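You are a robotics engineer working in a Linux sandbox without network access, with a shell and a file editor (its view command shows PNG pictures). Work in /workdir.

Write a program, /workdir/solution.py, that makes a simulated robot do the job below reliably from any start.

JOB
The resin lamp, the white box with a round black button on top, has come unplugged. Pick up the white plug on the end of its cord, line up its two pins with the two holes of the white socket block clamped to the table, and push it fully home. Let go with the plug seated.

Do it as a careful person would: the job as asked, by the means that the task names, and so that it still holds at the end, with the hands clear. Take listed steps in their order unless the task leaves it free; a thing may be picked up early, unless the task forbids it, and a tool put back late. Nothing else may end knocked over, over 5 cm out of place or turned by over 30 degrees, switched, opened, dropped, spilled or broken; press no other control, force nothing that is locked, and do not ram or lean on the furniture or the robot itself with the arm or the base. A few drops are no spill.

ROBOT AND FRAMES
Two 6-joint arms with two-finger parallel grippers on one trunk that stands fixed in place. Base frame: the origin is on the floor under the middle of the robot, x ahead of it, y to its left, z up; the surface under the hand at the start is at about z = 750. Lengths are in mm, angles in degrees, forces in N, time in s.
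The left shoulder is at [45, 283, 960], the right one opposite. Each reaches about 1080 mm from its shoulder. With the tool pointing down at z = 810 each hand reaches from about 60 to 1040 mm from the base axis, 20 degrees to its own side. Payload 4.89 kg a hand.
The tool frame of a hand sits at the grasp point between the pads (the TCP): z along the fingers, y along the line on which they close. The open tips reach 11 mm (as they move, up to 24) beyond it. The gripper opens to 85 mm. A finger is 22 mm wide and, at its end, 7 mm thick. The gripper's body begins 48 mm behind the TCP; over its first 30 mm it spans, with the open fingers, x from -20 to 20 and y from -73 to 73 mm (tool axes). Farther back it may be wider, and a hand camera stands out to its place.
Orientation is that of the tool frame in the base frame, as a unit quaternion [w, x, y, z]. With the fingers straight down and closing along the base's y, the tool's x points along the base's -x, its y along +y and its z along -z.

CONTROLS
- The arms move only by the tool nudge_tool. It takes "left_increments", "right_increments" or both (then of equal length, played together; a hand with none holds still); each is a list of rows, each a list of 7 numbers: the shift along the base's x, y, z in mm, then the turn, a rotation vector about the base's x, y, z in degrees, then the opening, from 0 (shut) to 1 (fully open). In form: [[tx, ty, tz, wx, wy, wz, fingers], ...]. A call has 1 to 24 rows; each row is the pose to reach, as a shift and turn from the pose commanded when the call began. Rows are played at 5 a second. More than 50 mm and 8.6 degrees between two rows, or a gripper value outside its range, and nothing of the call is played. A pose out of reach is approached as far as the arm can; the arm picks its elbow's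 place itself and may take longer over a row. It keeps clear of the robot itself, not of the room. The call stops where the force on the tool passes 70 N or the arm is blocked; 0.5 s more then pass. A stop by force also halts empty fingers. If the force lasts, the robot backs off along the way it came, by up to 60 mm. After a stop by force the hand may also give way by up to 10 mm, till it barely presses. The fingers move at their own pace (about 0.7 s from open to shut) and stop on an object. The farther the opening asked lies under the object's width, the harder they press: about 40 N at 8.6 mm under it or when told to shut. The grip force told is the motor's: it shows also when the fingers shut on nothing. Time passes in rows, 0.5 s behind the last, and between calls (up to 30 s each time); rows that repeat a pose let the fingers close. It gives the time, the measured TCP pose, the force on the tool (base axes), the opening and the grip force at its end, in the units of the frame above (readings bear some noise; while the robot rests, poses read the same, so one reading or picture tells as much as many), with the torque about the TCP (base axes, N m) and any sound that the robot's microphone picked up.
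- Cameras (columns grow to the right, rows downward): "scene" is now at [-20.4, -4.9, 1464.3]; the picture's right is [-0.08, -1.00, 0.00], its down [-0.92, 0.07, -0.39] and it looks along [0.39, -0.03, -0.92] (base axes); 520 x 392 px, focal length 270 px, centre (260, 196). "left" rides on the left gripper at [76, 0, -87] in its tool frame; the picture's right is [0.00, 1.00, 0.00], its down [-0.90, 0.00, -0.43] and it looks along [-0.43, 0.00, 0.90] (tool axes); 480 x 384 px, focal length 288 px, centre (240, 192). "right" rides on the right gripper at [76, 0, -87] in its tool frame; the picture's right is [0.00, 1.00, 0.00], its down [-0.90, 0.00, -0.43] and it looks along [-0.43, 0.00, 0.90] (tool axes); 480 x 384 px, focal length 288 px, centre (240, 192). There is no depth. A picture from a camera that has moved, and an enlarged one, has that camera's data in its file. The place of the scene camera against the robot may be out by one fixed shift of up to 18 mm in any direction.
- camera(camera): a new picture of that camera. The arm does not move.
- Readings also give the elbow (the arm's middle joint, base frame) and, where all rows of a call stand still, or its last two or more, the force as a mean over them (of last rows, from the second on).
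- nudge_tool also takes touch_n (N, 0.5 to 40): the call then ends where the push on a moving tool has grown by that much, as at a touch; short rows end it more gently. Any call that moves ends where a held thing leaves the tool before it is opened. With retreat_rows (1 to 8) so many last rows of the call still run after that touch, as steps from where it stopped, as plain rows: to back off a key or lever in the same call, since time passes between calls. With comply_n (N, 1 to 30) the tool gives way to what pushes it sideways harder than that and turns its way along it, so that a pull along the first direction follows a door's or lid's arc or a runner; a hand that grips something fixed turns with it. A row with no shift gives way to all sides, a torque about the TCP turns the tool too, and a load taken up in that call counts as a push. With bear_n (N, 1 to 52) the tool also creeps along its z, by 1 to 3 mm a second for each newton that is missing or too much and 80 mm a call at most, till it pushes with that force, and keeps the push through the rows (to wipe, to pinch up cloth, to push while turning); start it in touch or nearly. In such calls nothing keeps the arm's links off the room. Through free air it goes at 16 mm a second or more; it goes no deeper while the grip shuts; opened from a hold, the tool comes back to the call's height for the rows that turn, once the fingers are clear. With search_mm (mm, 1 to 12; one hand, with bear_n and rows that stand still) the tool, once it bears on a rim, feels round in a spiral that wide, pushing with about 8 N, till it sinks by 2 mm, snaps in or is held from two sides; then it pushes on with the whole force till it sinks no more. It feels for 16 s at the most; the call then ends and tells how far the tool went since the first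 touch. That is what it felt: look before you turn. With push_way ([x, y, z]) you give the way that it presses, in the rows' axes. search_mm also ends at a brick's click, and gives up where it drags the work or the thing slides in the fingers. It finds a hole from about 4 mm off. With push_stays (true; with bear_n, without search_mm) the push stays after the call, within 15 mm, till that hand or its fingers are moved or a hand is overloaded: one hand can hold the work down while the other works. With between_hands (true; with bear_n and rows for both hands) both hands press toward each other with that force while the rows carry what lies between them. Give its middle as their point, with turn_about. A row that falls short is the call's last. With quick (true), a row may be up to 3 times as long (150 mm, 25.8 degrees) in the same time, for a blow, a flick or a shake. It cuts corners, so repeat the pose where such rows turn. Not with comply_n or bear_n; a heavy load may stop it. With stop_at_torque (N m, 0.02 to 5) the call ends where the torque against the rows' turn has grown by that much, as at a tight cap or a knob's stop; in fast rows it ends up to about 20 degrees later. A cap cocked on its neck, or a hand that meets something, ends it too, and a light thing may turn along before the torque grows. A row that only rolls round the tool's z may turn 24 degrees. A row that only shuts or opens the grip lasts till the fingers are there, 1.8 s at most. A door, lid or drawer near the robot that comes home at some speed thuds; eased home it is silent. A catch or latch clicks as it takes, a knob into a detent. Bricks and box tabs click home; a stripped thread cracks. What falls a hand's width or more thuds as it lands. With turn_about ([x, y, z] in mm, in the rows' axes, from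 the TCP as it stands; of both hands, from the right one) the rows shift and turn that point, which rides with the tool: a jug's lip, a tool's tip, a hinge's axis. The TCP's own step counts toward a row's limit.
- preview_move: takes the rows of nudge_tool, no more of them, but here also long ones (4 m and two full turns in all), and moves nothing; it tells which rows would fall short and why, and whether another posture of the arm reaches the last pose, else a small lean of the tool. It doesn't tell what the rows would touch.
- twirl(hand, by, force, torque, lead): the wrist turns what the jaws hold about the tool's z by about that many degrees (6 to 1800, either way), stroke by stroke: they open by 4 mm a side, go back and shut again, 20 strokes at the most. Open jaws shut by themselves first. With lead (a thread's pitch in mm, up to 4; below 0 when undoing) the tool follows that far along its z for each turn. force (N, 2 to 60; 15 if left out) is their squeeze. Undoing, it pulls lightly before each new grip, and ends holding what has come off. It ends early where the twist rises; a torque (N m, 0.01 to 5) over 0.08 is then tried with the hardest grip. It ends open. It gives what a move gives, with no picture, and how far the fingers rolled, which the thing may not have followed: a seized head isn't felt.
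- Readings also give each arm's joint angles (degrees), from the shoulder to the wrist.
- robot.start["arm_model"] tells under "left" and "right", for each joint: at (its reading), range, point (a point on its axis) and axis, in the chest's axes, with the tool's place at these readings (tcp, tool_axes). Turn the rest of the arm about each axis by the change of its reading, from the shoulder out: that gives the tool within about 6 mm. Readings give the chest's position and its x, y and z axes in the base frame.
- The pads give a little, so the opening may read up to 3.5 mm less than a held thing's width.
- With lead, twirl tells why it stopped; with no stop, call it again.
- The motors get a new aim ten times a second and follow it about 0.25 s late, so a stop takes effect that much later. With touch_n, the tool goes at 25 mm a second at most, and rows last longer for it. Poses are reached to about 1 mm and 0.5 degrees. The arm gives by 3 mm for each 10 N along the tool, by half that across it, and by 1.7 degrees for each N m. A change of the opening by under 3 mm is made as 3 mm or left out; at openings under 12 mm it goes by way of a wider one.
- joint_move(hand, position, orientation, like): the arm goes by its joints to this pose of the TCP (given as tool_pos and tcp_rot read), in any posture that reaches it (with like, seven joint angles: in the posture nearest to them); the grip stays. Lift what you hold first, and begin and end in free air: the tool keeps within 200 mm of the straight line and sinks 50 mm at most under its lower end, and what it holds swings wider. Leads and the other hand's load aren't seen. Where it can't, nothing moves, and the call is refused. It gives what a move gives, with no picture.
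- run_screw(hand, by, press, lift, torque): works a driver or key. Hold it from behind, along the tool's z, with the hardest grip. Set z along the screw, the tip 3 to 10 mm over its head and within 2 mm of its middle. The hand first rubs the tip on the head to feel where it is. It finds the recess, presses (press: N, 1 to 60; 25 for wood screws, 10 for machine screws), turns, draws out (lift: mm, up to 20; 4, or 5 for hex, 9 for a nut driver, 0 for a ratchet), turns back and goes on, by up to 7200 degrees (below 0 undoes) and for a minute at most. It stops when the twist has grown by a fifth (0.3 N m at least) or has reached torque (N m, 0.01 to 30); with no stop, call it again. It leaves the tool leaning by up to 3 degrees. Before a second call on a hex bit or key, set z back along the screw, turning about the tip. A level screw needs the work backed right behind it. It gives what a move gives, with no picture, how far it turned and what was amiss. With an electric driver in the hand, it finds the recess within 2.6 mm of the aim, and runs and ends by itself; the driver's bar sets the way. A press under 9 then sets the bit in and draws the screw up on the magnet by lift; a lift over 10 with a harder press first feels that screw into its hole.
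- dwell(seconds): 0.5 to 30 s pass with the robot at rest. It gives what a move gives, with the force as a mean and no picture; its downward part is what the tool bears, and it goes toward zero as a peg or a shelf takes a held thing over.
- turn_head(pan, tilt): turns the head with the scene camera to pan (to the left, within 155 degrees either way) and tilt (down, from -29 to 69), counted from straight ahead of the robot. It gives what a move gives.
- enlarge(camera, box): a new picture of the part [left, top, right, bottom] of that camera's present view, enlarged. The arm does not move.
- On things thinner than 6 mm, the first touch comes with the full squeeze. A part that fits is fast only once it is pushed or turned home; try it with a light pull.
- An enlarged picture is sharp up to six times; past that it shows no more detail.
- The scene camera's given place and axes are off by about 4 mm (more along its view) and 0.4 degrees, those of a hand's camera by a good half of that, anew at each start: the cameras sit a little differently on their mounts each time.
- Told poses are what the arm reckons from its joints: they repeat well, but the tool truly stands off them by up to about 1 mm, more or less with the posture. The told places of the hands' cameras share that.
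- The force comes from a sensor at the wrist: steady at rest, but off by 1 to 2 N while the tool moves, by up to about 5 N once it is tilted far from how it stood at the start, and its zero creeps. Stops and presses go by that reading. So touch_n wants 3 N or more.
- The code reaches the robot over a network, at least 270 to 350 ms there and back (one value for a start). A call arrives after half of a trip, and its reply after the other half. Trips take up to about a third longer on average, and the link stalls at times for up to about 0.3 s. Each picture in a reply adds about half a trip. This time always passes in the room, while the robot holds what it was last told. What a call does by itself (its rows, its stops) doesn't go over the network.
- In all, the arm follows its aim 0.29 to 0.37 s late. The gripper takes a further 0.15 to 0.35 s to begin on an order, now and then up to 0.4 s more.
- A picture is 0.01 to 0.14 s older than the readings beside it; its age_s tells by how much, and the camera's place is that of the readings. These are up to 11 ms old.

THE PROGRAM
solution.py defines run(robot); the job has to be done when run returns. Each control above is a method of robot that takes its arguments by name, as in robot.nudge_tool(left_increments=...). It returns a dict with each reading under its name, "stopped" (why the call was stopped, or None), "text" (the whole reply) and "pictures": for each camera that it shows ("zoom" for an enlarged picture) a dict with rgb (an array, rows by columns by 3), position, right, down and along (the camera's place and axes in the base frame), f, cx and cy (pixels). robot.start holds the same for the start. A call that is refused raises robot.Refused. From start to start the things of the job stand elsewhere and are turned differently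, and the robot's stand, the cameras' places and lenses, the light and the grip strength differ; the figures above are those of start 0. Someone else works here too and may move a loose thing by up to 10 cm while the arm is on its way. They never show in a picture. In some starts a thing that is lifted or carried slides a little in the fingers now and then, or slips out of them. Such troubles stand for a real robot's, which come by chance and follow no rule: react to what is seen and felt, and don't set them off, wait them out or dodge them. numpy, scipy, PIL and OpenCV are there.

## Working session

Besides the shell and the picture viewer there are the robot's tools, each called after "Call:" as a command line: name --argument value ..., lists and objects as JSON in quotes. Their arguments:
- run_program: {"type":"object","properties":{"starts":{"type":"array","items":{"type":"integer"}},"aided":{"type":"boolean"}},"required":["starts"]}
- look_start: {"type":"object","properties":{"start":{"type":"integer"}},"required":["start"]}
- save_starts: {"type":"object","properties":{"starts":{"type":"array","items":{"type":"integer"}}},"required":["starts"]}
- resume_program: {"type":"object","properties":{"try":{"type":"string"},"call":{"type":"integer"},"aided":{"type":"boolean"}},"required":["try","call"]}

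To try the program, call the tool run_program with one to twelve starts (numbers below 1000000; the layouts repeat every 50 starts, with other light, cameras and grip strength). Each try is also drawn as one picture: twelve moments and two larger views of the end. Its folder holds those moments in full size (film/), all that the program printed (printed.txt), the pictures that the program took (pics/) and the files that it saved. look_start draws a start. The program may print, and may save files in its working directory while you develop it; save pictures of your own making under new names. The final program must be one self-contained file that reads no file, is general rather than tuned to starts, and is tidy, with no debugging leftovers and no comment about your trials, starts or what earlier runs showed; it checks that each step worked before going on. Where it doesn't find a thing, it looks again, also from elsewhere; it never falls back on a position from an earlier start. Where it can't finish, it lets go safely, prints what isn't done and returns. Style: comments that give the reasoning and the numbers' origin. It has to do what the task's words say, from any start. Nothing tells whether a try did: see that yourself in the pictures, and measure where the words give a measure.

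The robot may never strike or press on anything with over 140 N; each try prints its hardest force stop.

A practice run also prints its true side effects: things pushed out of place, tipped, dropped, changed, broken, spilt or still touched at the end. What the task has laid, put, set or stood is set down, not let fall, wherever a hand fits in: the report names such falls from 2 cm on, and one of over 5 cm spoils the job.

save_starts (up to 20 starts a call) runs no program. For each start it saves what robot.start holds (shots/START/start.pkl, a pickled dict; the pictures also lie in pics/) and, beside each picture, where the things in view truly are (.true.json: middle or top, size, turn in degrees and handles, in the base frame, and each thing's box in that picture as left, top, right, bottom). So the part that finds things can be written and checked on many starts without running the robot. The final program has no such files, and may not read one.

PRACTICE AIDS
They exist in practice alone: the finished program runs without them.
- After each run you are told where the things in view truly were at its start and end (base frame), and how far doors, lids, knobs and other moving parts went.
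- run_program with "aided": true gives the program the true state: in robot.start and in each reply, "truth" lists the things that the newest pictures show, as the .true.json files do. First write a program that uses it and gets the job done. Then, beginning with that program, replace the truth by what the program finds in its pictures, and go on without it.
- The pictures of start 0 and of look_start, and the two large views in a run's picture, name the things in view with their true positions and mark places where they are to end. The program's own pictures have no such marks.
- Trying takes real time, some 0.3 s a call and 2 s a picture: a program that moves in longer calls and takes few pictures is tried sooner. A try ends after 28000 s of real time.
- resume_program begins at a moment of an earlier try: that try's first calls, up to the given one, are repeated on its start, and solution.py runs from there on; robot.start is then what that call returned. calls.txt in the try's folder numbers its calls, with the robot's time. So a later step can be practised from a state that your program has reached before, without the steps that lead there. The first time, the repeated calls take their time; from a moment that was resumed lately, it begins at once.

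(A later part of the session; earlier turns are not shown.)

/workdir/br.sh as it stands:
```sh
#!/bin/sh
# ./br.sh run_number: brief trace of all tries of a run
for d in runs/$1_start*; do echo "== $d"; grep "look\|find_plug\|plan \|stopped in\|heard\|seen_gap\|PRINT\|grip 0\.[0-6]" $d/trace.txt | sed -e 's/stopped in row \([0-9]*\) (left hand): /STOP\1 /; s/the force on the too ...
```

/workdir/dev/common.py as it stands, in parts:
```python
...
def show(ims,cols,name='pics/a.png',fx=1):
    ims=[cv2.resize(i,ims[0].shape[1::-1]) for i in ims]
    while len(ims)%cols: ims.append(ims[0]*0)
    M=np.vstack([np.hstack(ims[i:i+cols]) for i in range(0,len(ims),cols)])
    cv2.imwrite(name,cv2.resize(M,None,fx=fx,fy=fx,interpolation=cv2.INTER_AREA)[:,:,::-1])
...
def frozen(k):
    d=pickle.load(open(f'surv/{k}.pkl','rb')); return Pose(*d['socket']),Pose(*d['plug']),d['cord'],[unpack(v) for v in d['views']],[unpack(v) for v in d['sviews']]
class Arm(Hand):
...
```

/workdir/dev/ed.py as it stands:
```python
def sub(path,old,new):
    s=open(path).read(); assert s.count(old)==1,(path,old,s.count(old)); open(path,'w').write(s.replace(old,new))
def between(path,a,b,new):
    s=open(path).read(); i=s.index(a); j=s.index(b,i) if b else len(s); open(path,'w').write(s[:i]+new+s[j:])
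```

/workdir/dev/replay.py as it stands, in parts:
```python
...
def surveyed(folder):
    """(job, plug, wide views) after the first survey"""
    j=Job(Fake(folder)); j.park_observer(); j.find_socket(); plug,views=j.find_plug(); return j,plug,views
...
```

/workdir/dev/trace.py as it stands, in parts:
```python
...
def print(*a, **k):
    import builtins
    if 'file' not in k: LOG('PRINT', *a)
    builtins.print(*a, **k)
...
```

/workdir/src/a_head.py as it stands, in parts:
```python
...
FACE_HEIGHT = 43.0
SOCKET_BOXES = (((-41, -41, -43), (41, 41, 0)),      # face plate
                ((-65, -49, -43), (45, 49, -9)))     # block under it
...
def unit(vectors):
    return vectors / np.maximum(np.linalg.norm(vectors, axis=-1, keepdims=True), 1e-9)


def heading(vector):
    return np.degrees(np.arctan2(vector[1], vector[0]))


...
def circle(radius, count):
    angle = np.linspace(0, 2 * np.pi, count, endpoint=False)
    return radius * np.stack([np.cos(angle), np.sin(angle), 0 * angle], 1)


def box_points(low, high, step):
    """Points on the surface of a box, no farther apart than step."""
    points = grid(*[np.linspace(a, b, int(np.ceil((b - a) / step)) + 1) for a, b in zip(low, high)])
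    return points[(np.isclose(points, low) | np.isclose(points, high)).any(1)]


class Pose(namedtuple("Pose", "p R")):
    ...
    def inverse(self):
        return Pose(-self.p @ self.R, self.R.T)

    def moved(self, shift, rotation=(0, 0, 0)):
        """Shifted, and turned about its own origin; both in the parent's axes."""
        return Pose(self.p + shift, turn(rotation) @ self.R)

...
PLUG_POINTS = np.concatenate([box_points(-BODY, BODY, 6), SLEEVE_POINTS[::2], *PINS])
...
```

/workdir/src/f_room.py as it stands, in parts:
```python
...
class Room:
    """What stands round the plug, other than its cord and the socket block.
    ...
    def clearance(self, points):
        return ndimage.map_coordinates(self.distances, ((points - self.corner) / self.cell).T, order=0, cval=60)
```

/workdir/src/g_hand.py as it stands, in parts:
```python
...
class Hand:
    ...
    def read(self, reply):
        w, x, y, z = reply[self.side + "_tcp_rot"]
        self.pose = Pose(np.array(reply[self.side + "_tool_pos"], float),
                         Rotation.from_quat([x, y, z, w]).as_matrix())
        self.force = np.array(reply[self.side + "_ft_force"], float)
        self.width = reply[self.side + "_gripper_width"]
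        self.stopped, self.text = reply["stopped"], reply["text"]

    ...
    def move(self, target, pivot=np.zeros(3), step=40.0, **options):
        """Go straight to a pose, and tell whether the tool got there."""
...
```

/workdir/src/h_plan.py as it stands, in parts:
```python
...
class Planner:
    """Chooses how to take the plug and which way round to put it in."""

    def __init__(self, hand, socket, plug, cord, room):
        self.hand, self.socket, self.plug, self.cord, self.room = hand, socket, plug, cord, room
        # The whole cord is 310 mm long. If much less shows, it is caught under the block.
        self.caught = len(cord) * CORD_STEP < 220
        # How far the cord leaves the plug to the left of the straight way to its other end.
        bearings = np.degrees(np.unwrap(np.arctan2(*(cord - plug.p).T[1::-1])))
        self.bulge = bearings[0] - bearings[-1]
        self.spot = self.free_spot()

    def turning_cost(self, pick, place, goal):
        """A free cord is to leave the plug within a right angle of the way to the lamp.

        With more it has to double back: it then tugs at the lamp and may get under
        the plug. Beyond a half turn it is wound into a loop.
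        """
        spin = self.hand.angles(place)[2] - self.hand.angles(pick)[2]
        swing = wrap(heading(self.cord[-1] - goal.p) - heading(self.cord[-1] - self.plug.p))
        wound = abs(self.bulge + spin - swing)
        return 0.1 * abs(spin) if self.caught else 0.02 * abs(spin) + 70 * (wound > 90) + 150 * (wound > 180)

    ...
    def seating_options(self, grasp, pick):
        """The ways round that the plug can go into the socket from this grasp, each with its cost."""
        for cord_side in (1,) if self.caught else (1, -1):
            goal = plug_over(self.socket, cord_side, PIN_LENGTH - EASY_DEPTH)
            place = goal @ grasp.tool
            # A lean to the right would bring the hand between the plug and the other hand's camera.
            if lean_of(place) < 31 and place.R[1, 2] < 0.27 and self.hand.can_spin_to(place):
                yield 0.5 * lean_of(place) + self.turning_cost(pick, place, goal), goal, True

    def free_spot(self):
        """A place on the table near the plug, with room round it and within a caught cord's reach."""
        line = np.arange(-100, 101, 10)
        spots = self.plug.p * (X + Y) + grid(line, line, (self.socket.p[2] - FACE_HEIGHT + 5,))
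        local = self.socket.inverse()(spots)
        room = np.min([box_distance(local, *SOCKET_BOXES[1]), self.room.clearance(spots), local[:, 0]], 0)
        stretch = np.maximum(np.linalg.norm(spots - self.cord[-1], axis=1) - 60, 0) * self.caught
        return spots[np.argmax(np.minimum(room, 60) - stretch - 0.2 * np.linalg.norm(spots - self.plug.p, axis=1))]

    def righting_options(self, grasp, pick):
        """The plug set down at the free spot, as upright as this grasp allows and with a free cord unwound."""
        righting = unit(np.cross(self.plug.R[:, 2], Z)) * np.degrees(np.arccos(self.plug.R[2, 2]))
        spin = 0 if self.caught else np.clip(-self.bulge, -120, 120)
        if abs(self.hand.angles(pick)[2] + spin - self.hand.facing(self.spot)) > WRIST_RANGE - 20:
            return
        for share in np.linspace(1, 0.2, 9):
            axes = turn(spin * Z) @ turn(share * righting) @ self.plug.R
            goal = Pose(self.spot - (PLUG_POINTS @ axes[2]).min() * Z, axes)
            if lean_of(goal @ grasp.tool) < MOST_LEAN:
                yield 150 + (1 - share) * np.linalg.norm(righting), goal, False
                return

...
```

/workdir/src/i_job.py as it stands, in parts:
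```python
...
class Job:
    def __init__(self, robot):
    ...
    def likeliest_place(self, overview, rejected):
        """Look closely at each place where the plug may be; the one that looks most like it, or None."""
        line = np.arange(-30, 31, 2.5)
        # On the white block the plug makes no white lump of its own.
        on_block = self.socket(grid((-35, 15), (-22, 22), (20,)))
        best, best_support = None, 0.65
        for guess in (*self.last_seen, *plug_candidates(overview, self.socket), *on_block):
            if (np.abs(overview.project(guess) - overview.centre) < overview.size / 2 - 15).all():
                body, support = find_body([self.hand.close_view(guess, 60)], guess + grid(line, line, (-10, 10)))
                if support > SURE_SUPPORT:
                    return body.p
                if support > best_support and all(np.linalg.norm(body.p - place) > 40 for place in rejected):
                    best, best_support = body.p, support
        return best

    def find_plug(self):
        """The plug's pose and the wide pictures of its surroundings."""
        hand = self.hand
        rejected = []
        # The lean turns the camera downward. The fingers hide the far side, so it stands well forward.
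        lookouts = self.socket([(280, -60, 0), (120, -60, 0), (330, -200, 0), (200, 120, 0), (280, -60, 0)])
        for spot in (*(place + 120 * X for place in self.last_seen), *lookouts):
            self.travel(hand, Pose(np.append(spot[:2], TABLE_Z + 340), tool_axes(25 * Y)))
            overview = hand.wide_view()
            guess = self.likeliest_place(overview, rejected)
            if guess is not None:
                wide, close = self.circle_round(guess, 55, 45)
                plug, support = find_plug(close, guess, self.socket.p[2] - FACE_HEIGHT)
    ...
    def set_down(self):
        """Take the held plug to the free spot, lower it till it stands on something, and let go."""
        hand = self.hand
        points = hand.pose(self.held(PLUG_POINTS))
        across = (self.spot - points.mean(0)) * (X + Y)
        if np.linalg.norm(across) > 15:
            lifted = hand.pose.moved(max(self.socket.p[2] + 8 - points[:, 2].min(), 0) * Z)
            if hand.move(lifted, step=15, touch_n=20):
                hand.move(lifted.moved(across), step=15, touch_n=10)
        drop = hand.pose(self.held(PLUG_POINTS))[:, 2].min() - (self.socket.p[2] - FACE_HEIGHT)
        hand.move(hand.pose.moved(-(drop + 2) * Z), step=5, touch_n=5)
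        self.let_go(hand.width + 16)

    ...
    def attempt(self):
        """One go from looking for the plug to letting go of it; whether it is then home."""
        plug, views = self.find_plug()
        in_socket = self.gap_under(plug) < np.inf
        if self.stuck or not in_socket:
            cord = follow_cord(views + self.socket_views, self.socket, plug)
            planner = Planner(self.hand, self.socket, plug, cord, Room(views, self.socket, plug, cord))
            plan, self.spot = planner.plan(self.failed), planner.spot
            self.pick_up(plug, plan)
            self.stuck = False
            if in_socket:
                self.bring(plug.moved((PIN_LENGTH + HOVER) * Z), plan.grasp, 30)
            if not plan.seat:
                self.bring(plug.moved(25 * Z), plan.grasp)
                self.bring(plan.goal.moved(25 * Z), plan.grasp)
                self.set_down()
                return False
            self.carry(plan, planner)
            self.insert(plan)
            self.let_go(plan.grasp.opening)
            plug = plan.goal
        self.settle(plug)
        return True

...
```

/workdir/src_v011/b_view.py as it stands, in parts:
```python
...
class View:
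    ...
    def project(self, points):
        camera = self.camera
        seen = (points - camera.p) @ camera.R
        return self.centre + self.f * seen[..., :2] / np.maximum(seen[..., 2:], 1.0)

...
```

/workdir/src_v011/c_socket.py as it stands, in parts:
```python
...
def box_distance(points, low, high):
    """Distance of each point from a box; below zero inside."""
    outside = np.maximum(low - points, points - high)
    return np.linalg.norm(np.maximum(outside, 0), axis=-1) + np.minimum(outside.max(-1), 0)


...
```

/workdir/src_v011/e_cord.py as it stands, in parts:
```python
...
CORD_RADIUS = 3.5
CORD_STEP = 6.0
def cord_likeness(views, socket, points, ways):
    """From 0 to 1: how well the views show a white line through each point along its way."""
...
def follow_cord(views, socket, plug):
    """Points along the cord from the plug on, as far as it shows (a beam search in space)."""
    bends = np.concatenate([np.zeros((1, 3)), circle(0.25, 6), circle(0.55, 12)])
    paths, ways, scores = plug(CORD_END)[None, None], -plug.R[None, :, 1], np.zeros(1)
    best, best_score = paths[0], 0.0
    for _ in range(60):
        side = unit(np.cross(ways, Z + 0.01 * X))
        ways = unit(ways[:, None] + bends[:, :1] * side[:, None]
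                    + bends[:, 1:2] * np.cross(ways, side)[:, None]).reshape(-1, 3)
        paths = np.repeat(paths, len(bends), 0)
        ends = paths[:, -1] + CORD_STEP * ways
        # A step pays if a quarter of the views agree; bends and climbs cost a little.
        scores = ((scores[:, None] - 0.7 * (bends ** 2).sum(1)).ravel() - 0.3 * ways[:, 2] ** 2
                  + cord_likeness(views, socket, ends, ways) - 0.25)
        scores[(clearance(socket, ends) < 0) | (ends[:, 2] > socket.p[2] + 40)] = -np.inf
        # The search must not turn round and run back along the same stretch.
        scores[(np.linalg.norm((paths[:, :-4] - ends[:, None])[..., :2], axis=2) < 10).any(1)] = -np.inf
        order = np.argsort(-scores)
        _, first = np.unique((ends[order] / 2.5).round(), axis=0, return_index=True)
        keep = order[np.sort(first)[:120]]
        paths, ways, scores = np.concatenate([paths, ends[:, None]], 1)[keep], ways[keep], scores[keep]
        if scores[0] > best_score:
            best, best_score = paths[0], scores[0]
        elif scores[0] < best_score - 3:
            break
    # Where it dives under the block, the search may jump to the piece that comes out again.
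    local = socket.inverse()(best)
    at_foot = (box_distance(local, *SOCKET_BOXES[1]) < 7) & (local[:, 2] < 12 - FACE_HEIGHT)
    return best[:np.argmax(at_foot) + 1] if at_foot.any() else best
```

```bash
cd /workdir; ./br.sh 015 30
```

```text
== runs/015_start0
 32.1 look [514. -12. 782.] 0.95
 59.9 found [513. -11. 781.1] hd-123.0 z[ 0.5 -0.7] 0.96
 59.9 plan caught True 102 bulge -32 w 36.0 58.0 cost 0.0 0.0 tips [ 0. 0. -6.] pick [ 0.7 0.5 -33. ] place [ -0. 0. -179.9] cord 0 True
 106.9 #55 l 10 {'touch_n': 7} [355.5 10.3 838.3] F [-0.2 0.1 -0.2] w 36.0 39.6 STOP9 touch
 110.8 #58 l 8 {'bear_n': 40 } [355.5 9.9 822.9] F [-5.8 2.9 33.4] w 36.0 39.8 ['heard: snap']
 115.6 seen_gap -0.28
 115.6 PRINT The plug is home.
== runs/015_start11
 33.8 look [398. 37. 788.] 0.79
 33.8 look [559. 247. 768.] 0.53
 33.8 look [ 269. -332. 788.] 0.4
 33.8 look [602. 10. 774.] 0.7
 33.8 look [530. 14. 789.] 0.51
 33.8 look [ 297. -165. 774.] 0.52
 33.8 look [ 431. -189. 790.] 0.53
 69.0 found [395.7 38.6 781.4] hd172.9 z[0.9 1.5] 0.88
 69.0 plan caught False 318 bulge -167 w 40.0 62.0 cost 8.0 0.0 tips [-17.4 0. -6. ] pick [ -1.5 0.9 -187.1] place [-0. -0. 89.7] cord 0 True
 126.2 #64 l 10 {'touch_n': 7} [255.6 -8.4 835.0] F [0.1 -1.5 -3.2] w 40.2 39.8 STOP10 touch
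 134.7 seen_gap 4.55
 142.8 #73 l 11 {'touch_n': 5} [255.5 9.3 845.0] F [-0.3 -1.1 1.4] w 0.0 25.3 STOP11 touch
 145.4 #74 l 8 {'bear_n': 42 } [255.4 10.1 840.7] F [-5.7 12.0 43.8] w 0.0 29.5 ['heard: snap']
 149.4 seen_gap -0.35
 149.4 PRINT The plug is home.
== runs/015_start12
 31.9 look [445. 73. 785.] 0.92
 58.4 found [443.2 72.1 780.7] hd-103.1 z[-1.8 -2.4] 0.7
 58.4 plan caught False 342 bulge -96 w 36.0 58.0 cost 7.0 0.0 tips [ 0. 7. -6.] pick [ 2.4 -1.8 -193.1] place [ 0. -0. -0.] cord 0 True
 86.8 #44 l 7 {'touch_n': 7} [450.9 70.0 862.2] F [0.7 0.3 -3.9] w 36.0 40.4 STOP6 touch
 89.2 #46 l 4 {'touch_n': 7} [450.7 69.4 877.0] F [-0.7 -0.1 -3.1] w 36.0 40.8 STOP3 touch
 91.6 #48 l 4 {'touch_n': 7} [450.4 70.0 883.6] F [0.1 -0.1 -6.6] w 36.0 41.4 STOP2 touch
 94.3 #50 l 4 {'touch_n': 10} [450.4 70.1 901.9] F [-1.1 -0.5 -6.8] w 36.0 40.5 STOP2 touch
 94.3 PRINT Starting over: the cord or something else held the plug back.
 96.8 #52 l 22 {'touch_n': 5} [450.6 69.1 893.2] F [-0.6 -0.1 -1.2] w 36.0 40.4 STOP5 touch
 111.8 look [420. 83. 892.] 0.44
 111.8 look [474. 33. 783.] 0.93
 139.7 found [472.4 32.3 778.4] hd-131.3 z[ 11. -31.] 0.83
 139.7 plan caught True 84 bulge 14 w 40.0 62.0 cost 12.5 0.0 tips [-16. 0. -5.4] pick [ 20.2 20.7 -122.4] place [15. -0. 90.] cord 0 True
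 191.6 #97 l 10 {'touch_n': 7} [355.9 86.8 837.6] F [-1.9 0.1 2.5] w 40.0 40.4 STOP9 touch
 200.7 seen_gap 3.41
 209.0 #106 l 11 {'touch_n': 5} [355.6 110.5 845.1] F [-0.1 -0.2 0.8] w 0.0 28.8 STOP11 touch
 211.6 #107 l 8 {'bear_n': 42 } [356.1 111.5 840.6] F [-7.2 8.7 40.3] w 0.0 30.8 ['heard: snap']
 215.7 seen_gap -0.35
 215.7 PRINT The plug is home.
== runs/015_start14
 31.5 look [445. -28. 783.] 0.99
 56.6 found [442.9 -28.5 780.9] hd178.3 z[ 0.2 -1.8] 0.97
 56.6 plan caught True 30 bulge 5 w 40.0 62.0 cost 8.0 0.0 tips [17.4 0. -6. ] pick [ 1.8 0.2 -1.7] place [ 0. -0. -89.9] cord 0 True
 100.6 #56 l 10 {'touch_n': 7} [355.0 30.1 839.8] F [0.6 -0.1 -0.1] w 40.1 39.5 STOP7 touch
 106.4 #57 l 8 {'bear_n': 15  'search_mm': 4} [354.1 31.3 828.4] F [0.7 -0.3 -2.0] w 40.1 39.8 STOP8 it sank and bears again or is held from two sides; the comm ['the lef
 114.1 seen_gap 4.88
 122.0 #66 l 11 {'touch_n': 5} [355.4 10.6 846.1] F [-0.1 -0.3 0.6] w 0.0 32.5 STOP11 touch
 124.5 #67 l 8 {'bear_n': 42 } [355.9 9.2 840.6] F [-6.9 4.6 41.5] w 0.0 29.6 ['heard: snap']
 128.3 seen_gap -0.36
 128.3 PRINT The plug is home.
== runs/015_start6
 32.8 look [558. 350. 767.] 0.47
 32.8 look [523. -87. 782.] 0.97
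 62.0 found [522.2 -86.6 780.3] hd-113.5 z[0.4 1.3] 0.84
 62.0 plan caught False 318 bulge -14 w 36.0 58.0 cost 0.0 0.0 tips [ 0. 0. -6.] pick [ -1.3 0.4 -203.5] place [ 0. 0. -0.1] cord 0 True
 127.9 #62 l 10 {'touch_n': 7} [253.8 109.7 834.6] F [0.3 0.4 -0.5] w 36.0 43.5 STOP8 touch
 131.9 #65 l 8 {'bear_n': 40 } [254.4 109.6 821.7] F [-7.3 5.6 38.0] w 36.0 44.0 ['heard: snap']
 136.6 seen_gap -0.3
 136.6 PRINT The plug is home.
== runs/015_start7
 30.2 look [419. -53. 778.] 0.86
 55.7 found [420. -52.1 779. ] hd41.2 z[ 11.3 -14.3] 0.8
 55.7 plan caught False 318 bulge 64 w 36.0 58.0 cost 0.0 0.0 tips [ 0. 0. -6.] pick [ 14.5 11.4 -48.6] place [-0. -0. 0.3] cord 0 True
 105.7 #57 l 10 {'touch_n': 7} [305.7 9.3 835.8] F [0.9 -0.8 -1.1] w 36.1 43.8 STOP9 touch
 109.3 #60 l 8 {'bear_n': 40 } [305.8 9.6 823.0] F [-6.0 8.1 37.9] w 36.1 43.3 ['heard: snap']
 113.7 seen_gap -0.39
 113.7 PRINT The plug is home.
== runs/015_start8
 31.6 look [395. 70. 783.] 0.95
 56.9 found [393.3 70.3 781.2] hd170.6 z[-2.4 -1.7] 0.8
 56.9 plan caught True 30 bulge 4 w 40.0 62.0 cost 8.0 0.0 tips [17.4 0. -6. ] pick [ 1.7 -2.4 -9.4] place [ -0. 0. -89.8] cord 0 True
 99.8 #56 l 10 {'touch_n': 7} [304.5 129.4 837.4] F [0.1 0.0 0.8] w 40.0 40.2 STOP8 touch
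 103.3 #59 l 8 {'bear_n': 40 } [304.7 129.8 822.5] F [-7.4 6.6 37.7] w 40.0 40.2 ['heard: snap']
 107.2 seen_gap 0.05
 107.2 PRINT The plug is home.
== runs/015_start9
 31.5 look [637. 263. 770.] 0.52
 31.5 look [ 544. -137. 784.] 1.0
 59.5 found [ 544. -137.3 780.6] hd2.2 z[-0.8 1. ] 0.87
 59.5 plan caught False 318 bulge 104 w 40.0 62.0 cost 8.0 0.0 tips [17.4 0. -6. ] pick [-1. -0.8 2.1] place [-0. -0. 89.3] cord -1 True
 123.0 #59 l 10 {'touch_n': 7} [305.0 78.2 834.2] F [-0.7 0.0 -1.6] w 40.0 31.9 STOP10 touch
 127.2 #62 l 8 {'bear_n': 40 } [305.2 78.1 821.0] F [-7.3 6.1 35.0] w 40.0 31.8 ['heard: snap']
 131.4 seen_gap -0.16
 131.4 PRINT The plug is home.
```

```bash
cd /workdir && cat dev/freeze.py; cat dev/t_plan.py | head -30; cat > dev/t_cord.py <<'E'
"""python dev/t_cord.py folder..: draws the followed cord on two wide views"""
exec(open('dev/replay.py').read())
ims=[]
for f in sys.argv[1:]:
    j,plug,views=surveyed('runs/'+f); cord=follow_cord(views+j.socket_views,j.socket,plug)
    print(f,len(cord)*6); print(j.socket.inverse()(cord)[::3].round().astype(int).tolist())
    for v in (views[0],views[3],views[-1]):
        im=cv2.resize(v.rgb,None,fx=2,fy=2,interpolation=cv2.INTER_CUBIC)
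        for q in v.project(cord): cv2.circle(im,tuple(int(a) for a in q*2+.5),2,(255,0,0),-1)
        c=np.clip((v.project(cord).mean(0)*2).astype(int)-[240,192],0,[480,384]); ims.append(im[c[1]:c[1]+384,c[0]:c[0]+480])
show(ims,3)
E
python dev/t_cord.py 015_start12 015_start14
```

```text
"""python dev/freeze.py runs/NNN_startK ...: keeps the first survey of each try in surv/K.pkl"""
exec(open('dev/replay.py').read())
def pack(v): return dict(png=cv2.imencode('.png',v.rgb)[1],told=tuple(v.told),mount=v.mount.copy(),f=v.f,centre=v.centre,unhidden=cv2.imencode('.png',v.unhidden)[1])
for f in sys.argv[1:]:
    try: j,plug,views=surveyed(f)
    except (End,Trouble) as e: print(f,'no survey',e); continue
    cord=follow_cord(views+j.socket_views,j.socket,plug)
    pickle.dump(dict(socket=tuple(j.socket),plug=tuple(plug),cord=cord,views=[pack(v) for v in views],sviews=[pack(v) for v in j.socket_views]),open('surv/%d.pkl'%(int(f.split('start')[1])%50),'wb'))
exec(open('dev/common.py').read())
for k in sys.argv[1:]:
    S,plug,cord,views,sv=frozen(k); t=time.time(); room=Room(views,S,plug,cord); t1=time.time(); P=Planner(Arm(),S,plug,cord,room)
    p=P.plan([]); g=p.grasp
    print(k,S.inverse()(plug.p).round(),'hd',round(heading(plug.R[:,0])),(plug.R[:2,2]*57).round(),'C' if P.caught else 'F','w',g.width,g.opening,'cost',round(g.cost),round(P.picking_cost(g,p.pick)),'tips',g.tool(tip_reach(g.width)*Z).round(),'pick',P.hand.angles(p.pick).round(),'place',P.hand.angles(p.goal@g.tool).round(),'cord',round(heading(-p.goal.R[:,1])),p.seat,'t %.1f %.1f'%(t1-t,time.time()-t1))
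015_start12 342
[[55, -31, -11], [49, -16, -15], [63, -8, -21], [80, -5, -19], [89, -15, -7], [83, -29, 1], [75, -45, 0], [60, -53, -6], [44, -47, -9], [27, -48, -7], [12, -57, -13], [9, -69, -25], [10, -84, -34], [18, -99, -36], [31, -111, -37], [46, -120, -38], [63, -128, -38], [78, -136, -35], [78, -153, -30]]
015_start14 30
[[89, -5, -9], [93, 12, -7]]
```

View /workdir/pics/a.png

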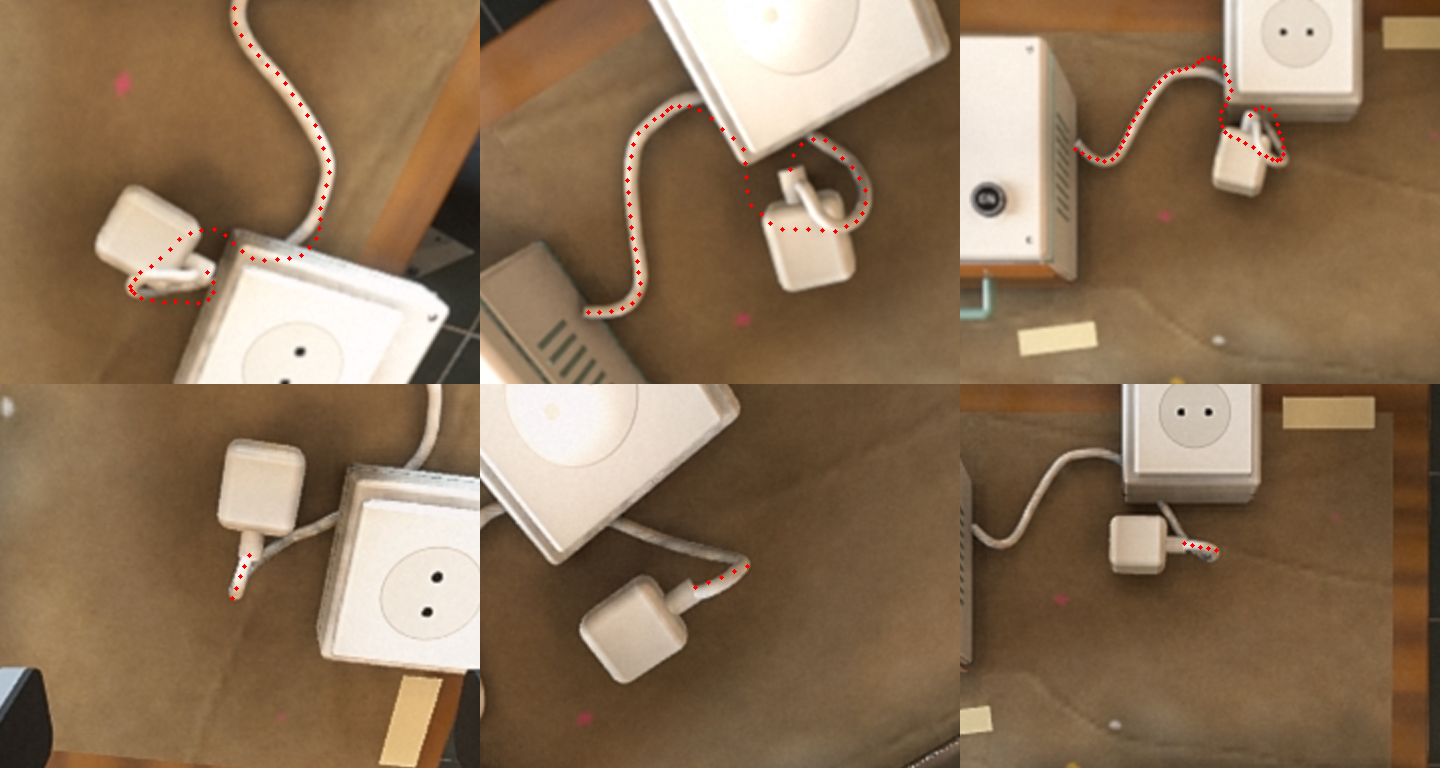

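```bash
cd /workdir && python dev/freeze.py runs/015_start* 2>&1 | tail; cat > dev/t_stub.py <<'E'
exec(open('dev/common.py').read())
def stubs(views, socket):
    low, high = np.array(SOCKET_BOXES[1], float)
    foot = box_points(low*(X+Y), high*(X+Y)+Z, 2.0)
    foot = foot[(foot[:,2]==0)&((np.isclose(foot,low)|np.isclose(foot,high))[:,:2].any(1))]+(CORD_RADIUS-FACE_HEIGHT)*Z
    ways = np.concatenate([unit(circle(1,24)+r*Z) for r in (0,.3)])
    f, w = np.repeat(foot,len(ways),0), np.tile(ways,(len(foot),1))
    steps=np.array([5,9,13,17,21.])
    keep = box_distance(f+20*w,low,high)>12
    f,w=f[keep],w[keep]
    L=np.array([cord_likeness(views,socket,socket(f+s*w),w@socket.R.T) for s in steps])
    sc=np.sort(L,0)[:3].mean(0); out=[]
    for i in np.argsort(-sc):
        if all(np.linalg.norm(f[i]-o[1])>20 for o in out): out.append((sc[i].round(2),f[i][:].round(),round(heading(w[i])),L[:,i].round(1)))
        if len(out)==3: break
    return out
for k in sorted(int(f[5:-4]) for f in glob.glob('surv/*.pkl')):
    S,plug,cord,views,sv=frozen(k); t=time.time()
    o=stubs(views+sv,S); print(k,len(cord)*6,*[f'{a:.2f} {b[:2]} {c} |' for a,b,c,d in o],o[0][3],round(time.time()-t,1))
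E
python dev/t_stub.py
```

```text
0 102 0.95 [ 45. -19.] 0 | 0.61 [ 11. -49.] -105 | 0.25 [-65.  33.] 180 | [0.9 1.  0.9 1.  1. ] 0.2
2 318 0.30 [ -3. -49.] -45 | 0.26 [-65.  39.] -165 | 0.21 [ 45. -31.] -30 | [0.3 0.2 0.4 0.3 0.3] 0.2
3 312 0.29 [-65.  39.] -165 | 0.05 [-65. -41.] 180 | 0.02 [-65.  19.] 165 | [0.2 0.2 0.4 0.9 0.9] 0.2
4 102 0.90 [ 13. -49.] -105 | 0.60 [ 45. -21.] 30 | 0.22 [-65.  41.] -165 | [0.8 1.  0.9 1.  1. ] 0.2
5 312 0.23 [-65.  43.] -150 | 0.14 [ -1. -49.] -90 | 0.06 [-65. -43.] -150 | [0.  0.2 0.5 0.4 0.8] 0.2
6 318 0.21 [-65.  35.] 180 | 0.07 [  1. -49.] -90 | 0.02 [-43.  49.] 90 | [0.  0.  0.6 1.  1. ] 0.2
7 318 0.15 [-65.  35.] 180 | 0.09 [  1. -49.] -90 | 0.02 [-63. -49.] -90 | [0.  0.1 0.5 0.5 0.4] 0.2
8 30 0.79 [ 45. -21.] 30 | 0.70 [  9. -49.] -90 | 0.15 [-65.  35.] 180 | [0.7 0.9 1.  0.8 0.9] 0.2
9 318 0.18 [-65.  33.] 180 | 0.06 [  1. -49.] -90 | 0.04 [-43.  49.] 105 | [0.  0.2 0.3 0.7 0.8] 0.2
10 306 0.23 [-65.  33.] 180 | 0.07 [  5. -49.] -105 | 0.01 [-19.  49.] 90 | [0.  0.4 0.3 0.8 1. ] 0.2
11 318 0.17 [-65.  35.] 180 | 0.06 [  5. -49.] -105 | 0.01 [-17.  49.] 90 | [0.  0.1 0.5 0.5 0.4] 0.2
12 342 0.72 [ 13. -49.] -105 | 0.58 [ 45. -21.] 30 | 0.22 [-65.  33.] 180 | [0.6 0.7 0.9 0.9 1. ] 0.2
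13 30 0.61 [ 13. -49.] -105 | 0.27 [ 45. -23.] 30 | 0.21 [-65.  35.] 180 | [0.4 0.8 0.6 1.  1. ] 0.2
14 30 0.84 [ 45. -19.] 30 | 0.78 [  9. -49.] -90 | 0.18 [-65.  37.] 180 | [0.8 0.8 0.9 0.9 0.9] 0.2
18 318 0.29 [-65.  33.] 180 | 0.21 [ 5. 49.] 45 | 0.19 [  9. -49.] -60 | [0.  0.4 0.5 0.6 0.9] 0.2
19 318 0.25 [-65.  35.] 180 | 0.09 [  5. -49.] -105 | 0.02 [-15. -49.] -90 | [0.  0.1 0.7 1.  1. ] 0.2
24 312 0.22 [-65.  35.] 180 | 0.06 [ -1. -49.] -90 | 0.02 [-57. -49.] -90 | [0.  0.  0.7 1.  0.7] 0.2
26 114 0.66 [ 45. -19.] 30 | 0.39 [  9. -49.] -90 | 0.29 [-65.  33.] 180 | [0.5 0.8 0.7 0.9 1. ] 0.2
```

```bash
cd /workdir && python - <<'E'
exec(open('dev/ed.py').read())
between('src/e_cord.py','    # Where it dives under the block','','''    return best


def runs_under_block(views, socket):
    """Whether the cord is caught under the block: a white line then meets its foot at a steep angle."""
    wall = box_points(*SOCKET_BOXES[1], 2)
    foot = wall[np.abs(wall[:, 2] + FACE_HEIGHT - CORD_RADIUS) < 1]
    ways = np.concatenate([unit(circle(1, 24) + rise * Z) for rise in (0, 0.3)])
    foot, ways = np.repeat(foot, len(ways), 0), np.tile(ways, (len(foot), 1))
    steep = box_distance(foot + 20 * ways, *SOCKET_BOXES[1]) > 12
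    likeness = [cord_likeness(views, socket, socket(foot + out * ways), ways @ socket.R.T) for out in range(5, 22, 4)]
    # The three poorest of the five points count: a cord has over 0.6 there, other things under 0.3.
    return np.sort(likeness, 0)[:3].mean(0)[steep].max() > 0.45
''')
sub('src/h_plan.py','''    def __init__(self, hand, socket, plug, cord, room):
        self.hand, self.socket, self.plug, self.cord, self.room = hand, socket, plug, cord, room
        # The whole cord is 310 mm long. If much less shows, it is caught under the block.
        self.caught = len(cord) * CORD_STEP < 220
''','''    def __init__(self, hand, socket, plug, plug_views, socket_views):
        self.hand, self.socket, self.plug = hand, socket, plug
        self.cord = cord = follow_cord(plug_views + socket_views, socket, plug)
        self.room = Room(plug_views, socket, plug, cord)
        # The whole cord is 310 mm long. The block may pin it down, which leaves a third of it free.
        cut_short = len(cord) * CORD_STEP < 220
        self.caught = (np.linalg.norm(plug.p - socket.p) < 200
                       and (cut_short or runs_under_block(plug_views + socket_views, socket)))
        self.loose = not (self.caught or cut_short)      # free, and seen all the way to the lamp
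''')
sub('src/h_plan.py','''        return 0.1 * abs(spin) if self.caught else 0.02 * abs(spin) + 70 * (wound > 90) + 150 * (wound > 180)''',
'''        return 0.02 * abs(spin) + 70 * (wound > 90) + 150 * (wound > 180) if self.loose else 0.1 * abs(spin)''')
sub('src/h_plan.py','for cord_side in (1,) if self.caught else (1, -1):','for cord_side in (1, -1) if self.loose else (1,):')
sub('src/h_plan.py','spin = 0 if self.caught else np.clip(-self.bulge, -120, 120)','spin = np.clip(-self.bulge, -120, 120) if self.loose else 0')
sub('src/h_plan.py','''        room = np.min([box_distance(local, *SOCKET_BOXES[1]), self.room.clearance(spots), local[:, 0]], 0)
        stretch = np.maximum(np.linalg.norm(spots - self.cord[-1], axis=1) - 60, 0) * self.caught
''','''        from_block = box_distance(local, *SOCKET_BOXES[1])
        # The block sits at the table's edge: behind its middle there is no table.
        room = np.min([from_block, self.room.clearance(spots), local[:, 0]], 0)
        stretch = np.maximum(np.linalg.norm(local[:, :2] - [45, 0], axis=1) - 65, 0) * self.caught
''')
sub('src/h_plan.py','''        from_block = box_distance(local, *SOCKET_BOXES[1])
''','')
sub('src/h_plan.py','[from_block, self','[box_distance(local, *SOCKET_BOXES[1]), self')
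sub('src/i_job.py','''            cord = follow_cord(views + self.socket_views, self.socket, plug)
            planner = Planner(self.hand, self.socket, plug, cord, Room(views, self.socket, plug, cord))
''','''            planner = Planner(self.hand, self.socket, plug, views, self.socket_views)
''')
sub('src/i_job.py','''        drop = hand.pose(self.held(PLUG_POINTS))[:, 2].min() - (self.socket.p[2] - FACE_HEIGHT)
        hand.move(hand.pose.moved(-(drop + 2) * Z), step=5, touch_n=5)
''','''        # A taut cord going slack feels like a touch too, so go on till the plug is down or is borne up.
        for _ in range(6):
            points = hand.pose(self.held(PLUG_POINTS))
            if clearance(self.socket, points).min() < 1.5 or hand.force[2] > 7:
                break
            drop = points[:, 2].min() - (self.socket.p[2] - FACE_HEIGHT)
            hand.move(hand.pose.moved(-(drop + 2) * Z), step=5, touch_n=5)
''')
sub('dev/t_plan.py','room=Room(views,S,plug,cord); t1=time.time(); P=Planner(Arm(),S,plug,cord,room)','P=Planner(Arm(),S,plug,views,sv); t1=time.time()')
E
python dev/t_plan.py 0 2 3 4 5 6 7 8 9 10 11 12 13 14 18 19 24 26; ./build.sh dev/trace.py
```

```text
0 [158. -21. -12.] hd -123 [ 0. -1.] C w 36.0 58.0 cost 0 0 tips [ 0.  0. -6.] pick [  1.   0. -33.] place [  -0.    0. -180.] cord 0 True t 1.5 0.1
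2 [ 147. -104.  -13.] hd -135 [ 0. -2.] F w 40.0 62.0 cost 8 0 tips [-17.   0.  -6.] pick [   2.    0. -135.] place [-0. -0. 90.] cord 0 True t 3.1 0.1
3 [ -2. -78. -12.] hd -17 [-1. -5.] F w 36.0 58.0 cost 0 0 tips [ 0.  0. -6.] pick [   5.   -1. -107.] place [ 0.  0. -0.] cord 0 True t 2.9 0.2
4 [ 56. -73. -15.] hd 172 [-41.  -5.] C w 40.0 54.0 cost 16 0 tips [-16.   0.  -5.] pick [  6. -31.  -3.] place [ 15.  -0. -90.] cord 0 True t 1.5 0.0
5 [ 47. -82. -17.] hd -91 [-32.   1.] F w 40.0 48.0 cost 24 19 tips [19.  0. -1.] pick [-17. -33. -96.] place [15. -0. 90.] cord 0 True t 3.2 0.2
6 [ 269. -196.  -12.] hd -113 [0. 1.] F w 36.0 58.0 cost 0 0 tips [ 0.  0. -6.] pick [  -1.    0. -203.] place [ 0.  0. -0.] cord 0 True t 2.5 0.2
7 [114. -62. -14.] hd 41 [ 11. -14.] F w 36.0 58.0 cost 0 0 tips [ 0.  0. -6.] pick [ 15.  11. -49.] place [-0. -0.  0.] cord 0 True t 3.1 0.1
8 [ 88. -39. -12.] hd 171 [-2. -2.] C w 40.0 62.0 cost 8 0 tips [17.  0. -6.] pick [ 2. -2. -9.] place [ -0.   0. -90.] cord 0 True t 1.2 0.1
9 [ 241. -194.  -12.] hd 2 [-1.  1.] F w 40.0 62.0 cost 8 0 tips [17.  0. -6.] pick [-1. -1.  2.] place [-0. -0. 89.] cord -1 True t 2.6 0.2
10 [228. -17. -12.] hd -165 [ 0. -1.] F w 40.0 62.0 cost 12 0 tips [16.  0. -5.] pick [   5.  -14. -165.] place [-15.   0.  90.] cord 0 True t 2.6 0.2
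11 [140.  30. -12.] hd 173 [1. 2.] F w 40.0 62.0 cost 8 0 tips [-17.   0.  -6.] pick [  -2.    1. -187.] place [-0. -0. 90.] cord 0 True t 3.2 0.2
12 [ 88. -39. -12.] hd -103 [-2. -2.] C w 36.0 58.0 cost 7 0 tips [ 0.  7. -6.] pick [  2.  -2. -13.] place [   0.   -0. -180.] cord 0 True t 3.3 0.1
13 [ 70.   5. -12.] hd 17 [-1.  3.] C w 40.0 62.0 cost 8 0 tips [17.  0. -6.] pick [  -3.   -1. -163.] place [ -0.   0. -90.] cord 0 True t 1.3 0.1
14 [ 88. -39. -12.] hd 178 [ 0. -2.] C w 40.0 62.0 cost 8 0 tips [17.  0. -6.] pick [ 2.  0. -2.] place [  0.  -0. -90.] cord 0 True t 1.3 0.1
18 [ 83.  64. -13.] hd -100 [-0. -2.] F w 40.0 62.0 cost 8 3 tips [-17.   0.  -6.] pick [   2.   -0. -100.] place [ 0. -0. 90.] cord 0 True t 3.1 0.1
19 [198. -73. -20.] hd 119 [32. 18.] F w 36.0 58.0 cost 6 24 tips [ 0. -3. -5.] pick [  -5.    9. -151.] place [-0. 30.  0.] cord -180 True t 2.6 0.2
24 [ 236. -223.  -14.] hd -34 [12. 17.] F w 40.0 62.0 cost 8 0 tips [17.  0. -6.] pick [-18.  12. -34.] place [-0.  0. 90.] cord 0 True t 2.6 0.2
26 [ 17.  82. -12.] hd 48 [-2. -3.] C w 40.0 62.0 cost 8 0 tips [17.  0. -6.] pick [   3.   -2. -132.] place [  0.  -0. -90.] cord 0 True t 1.6 0.1
1332 solution.py
```

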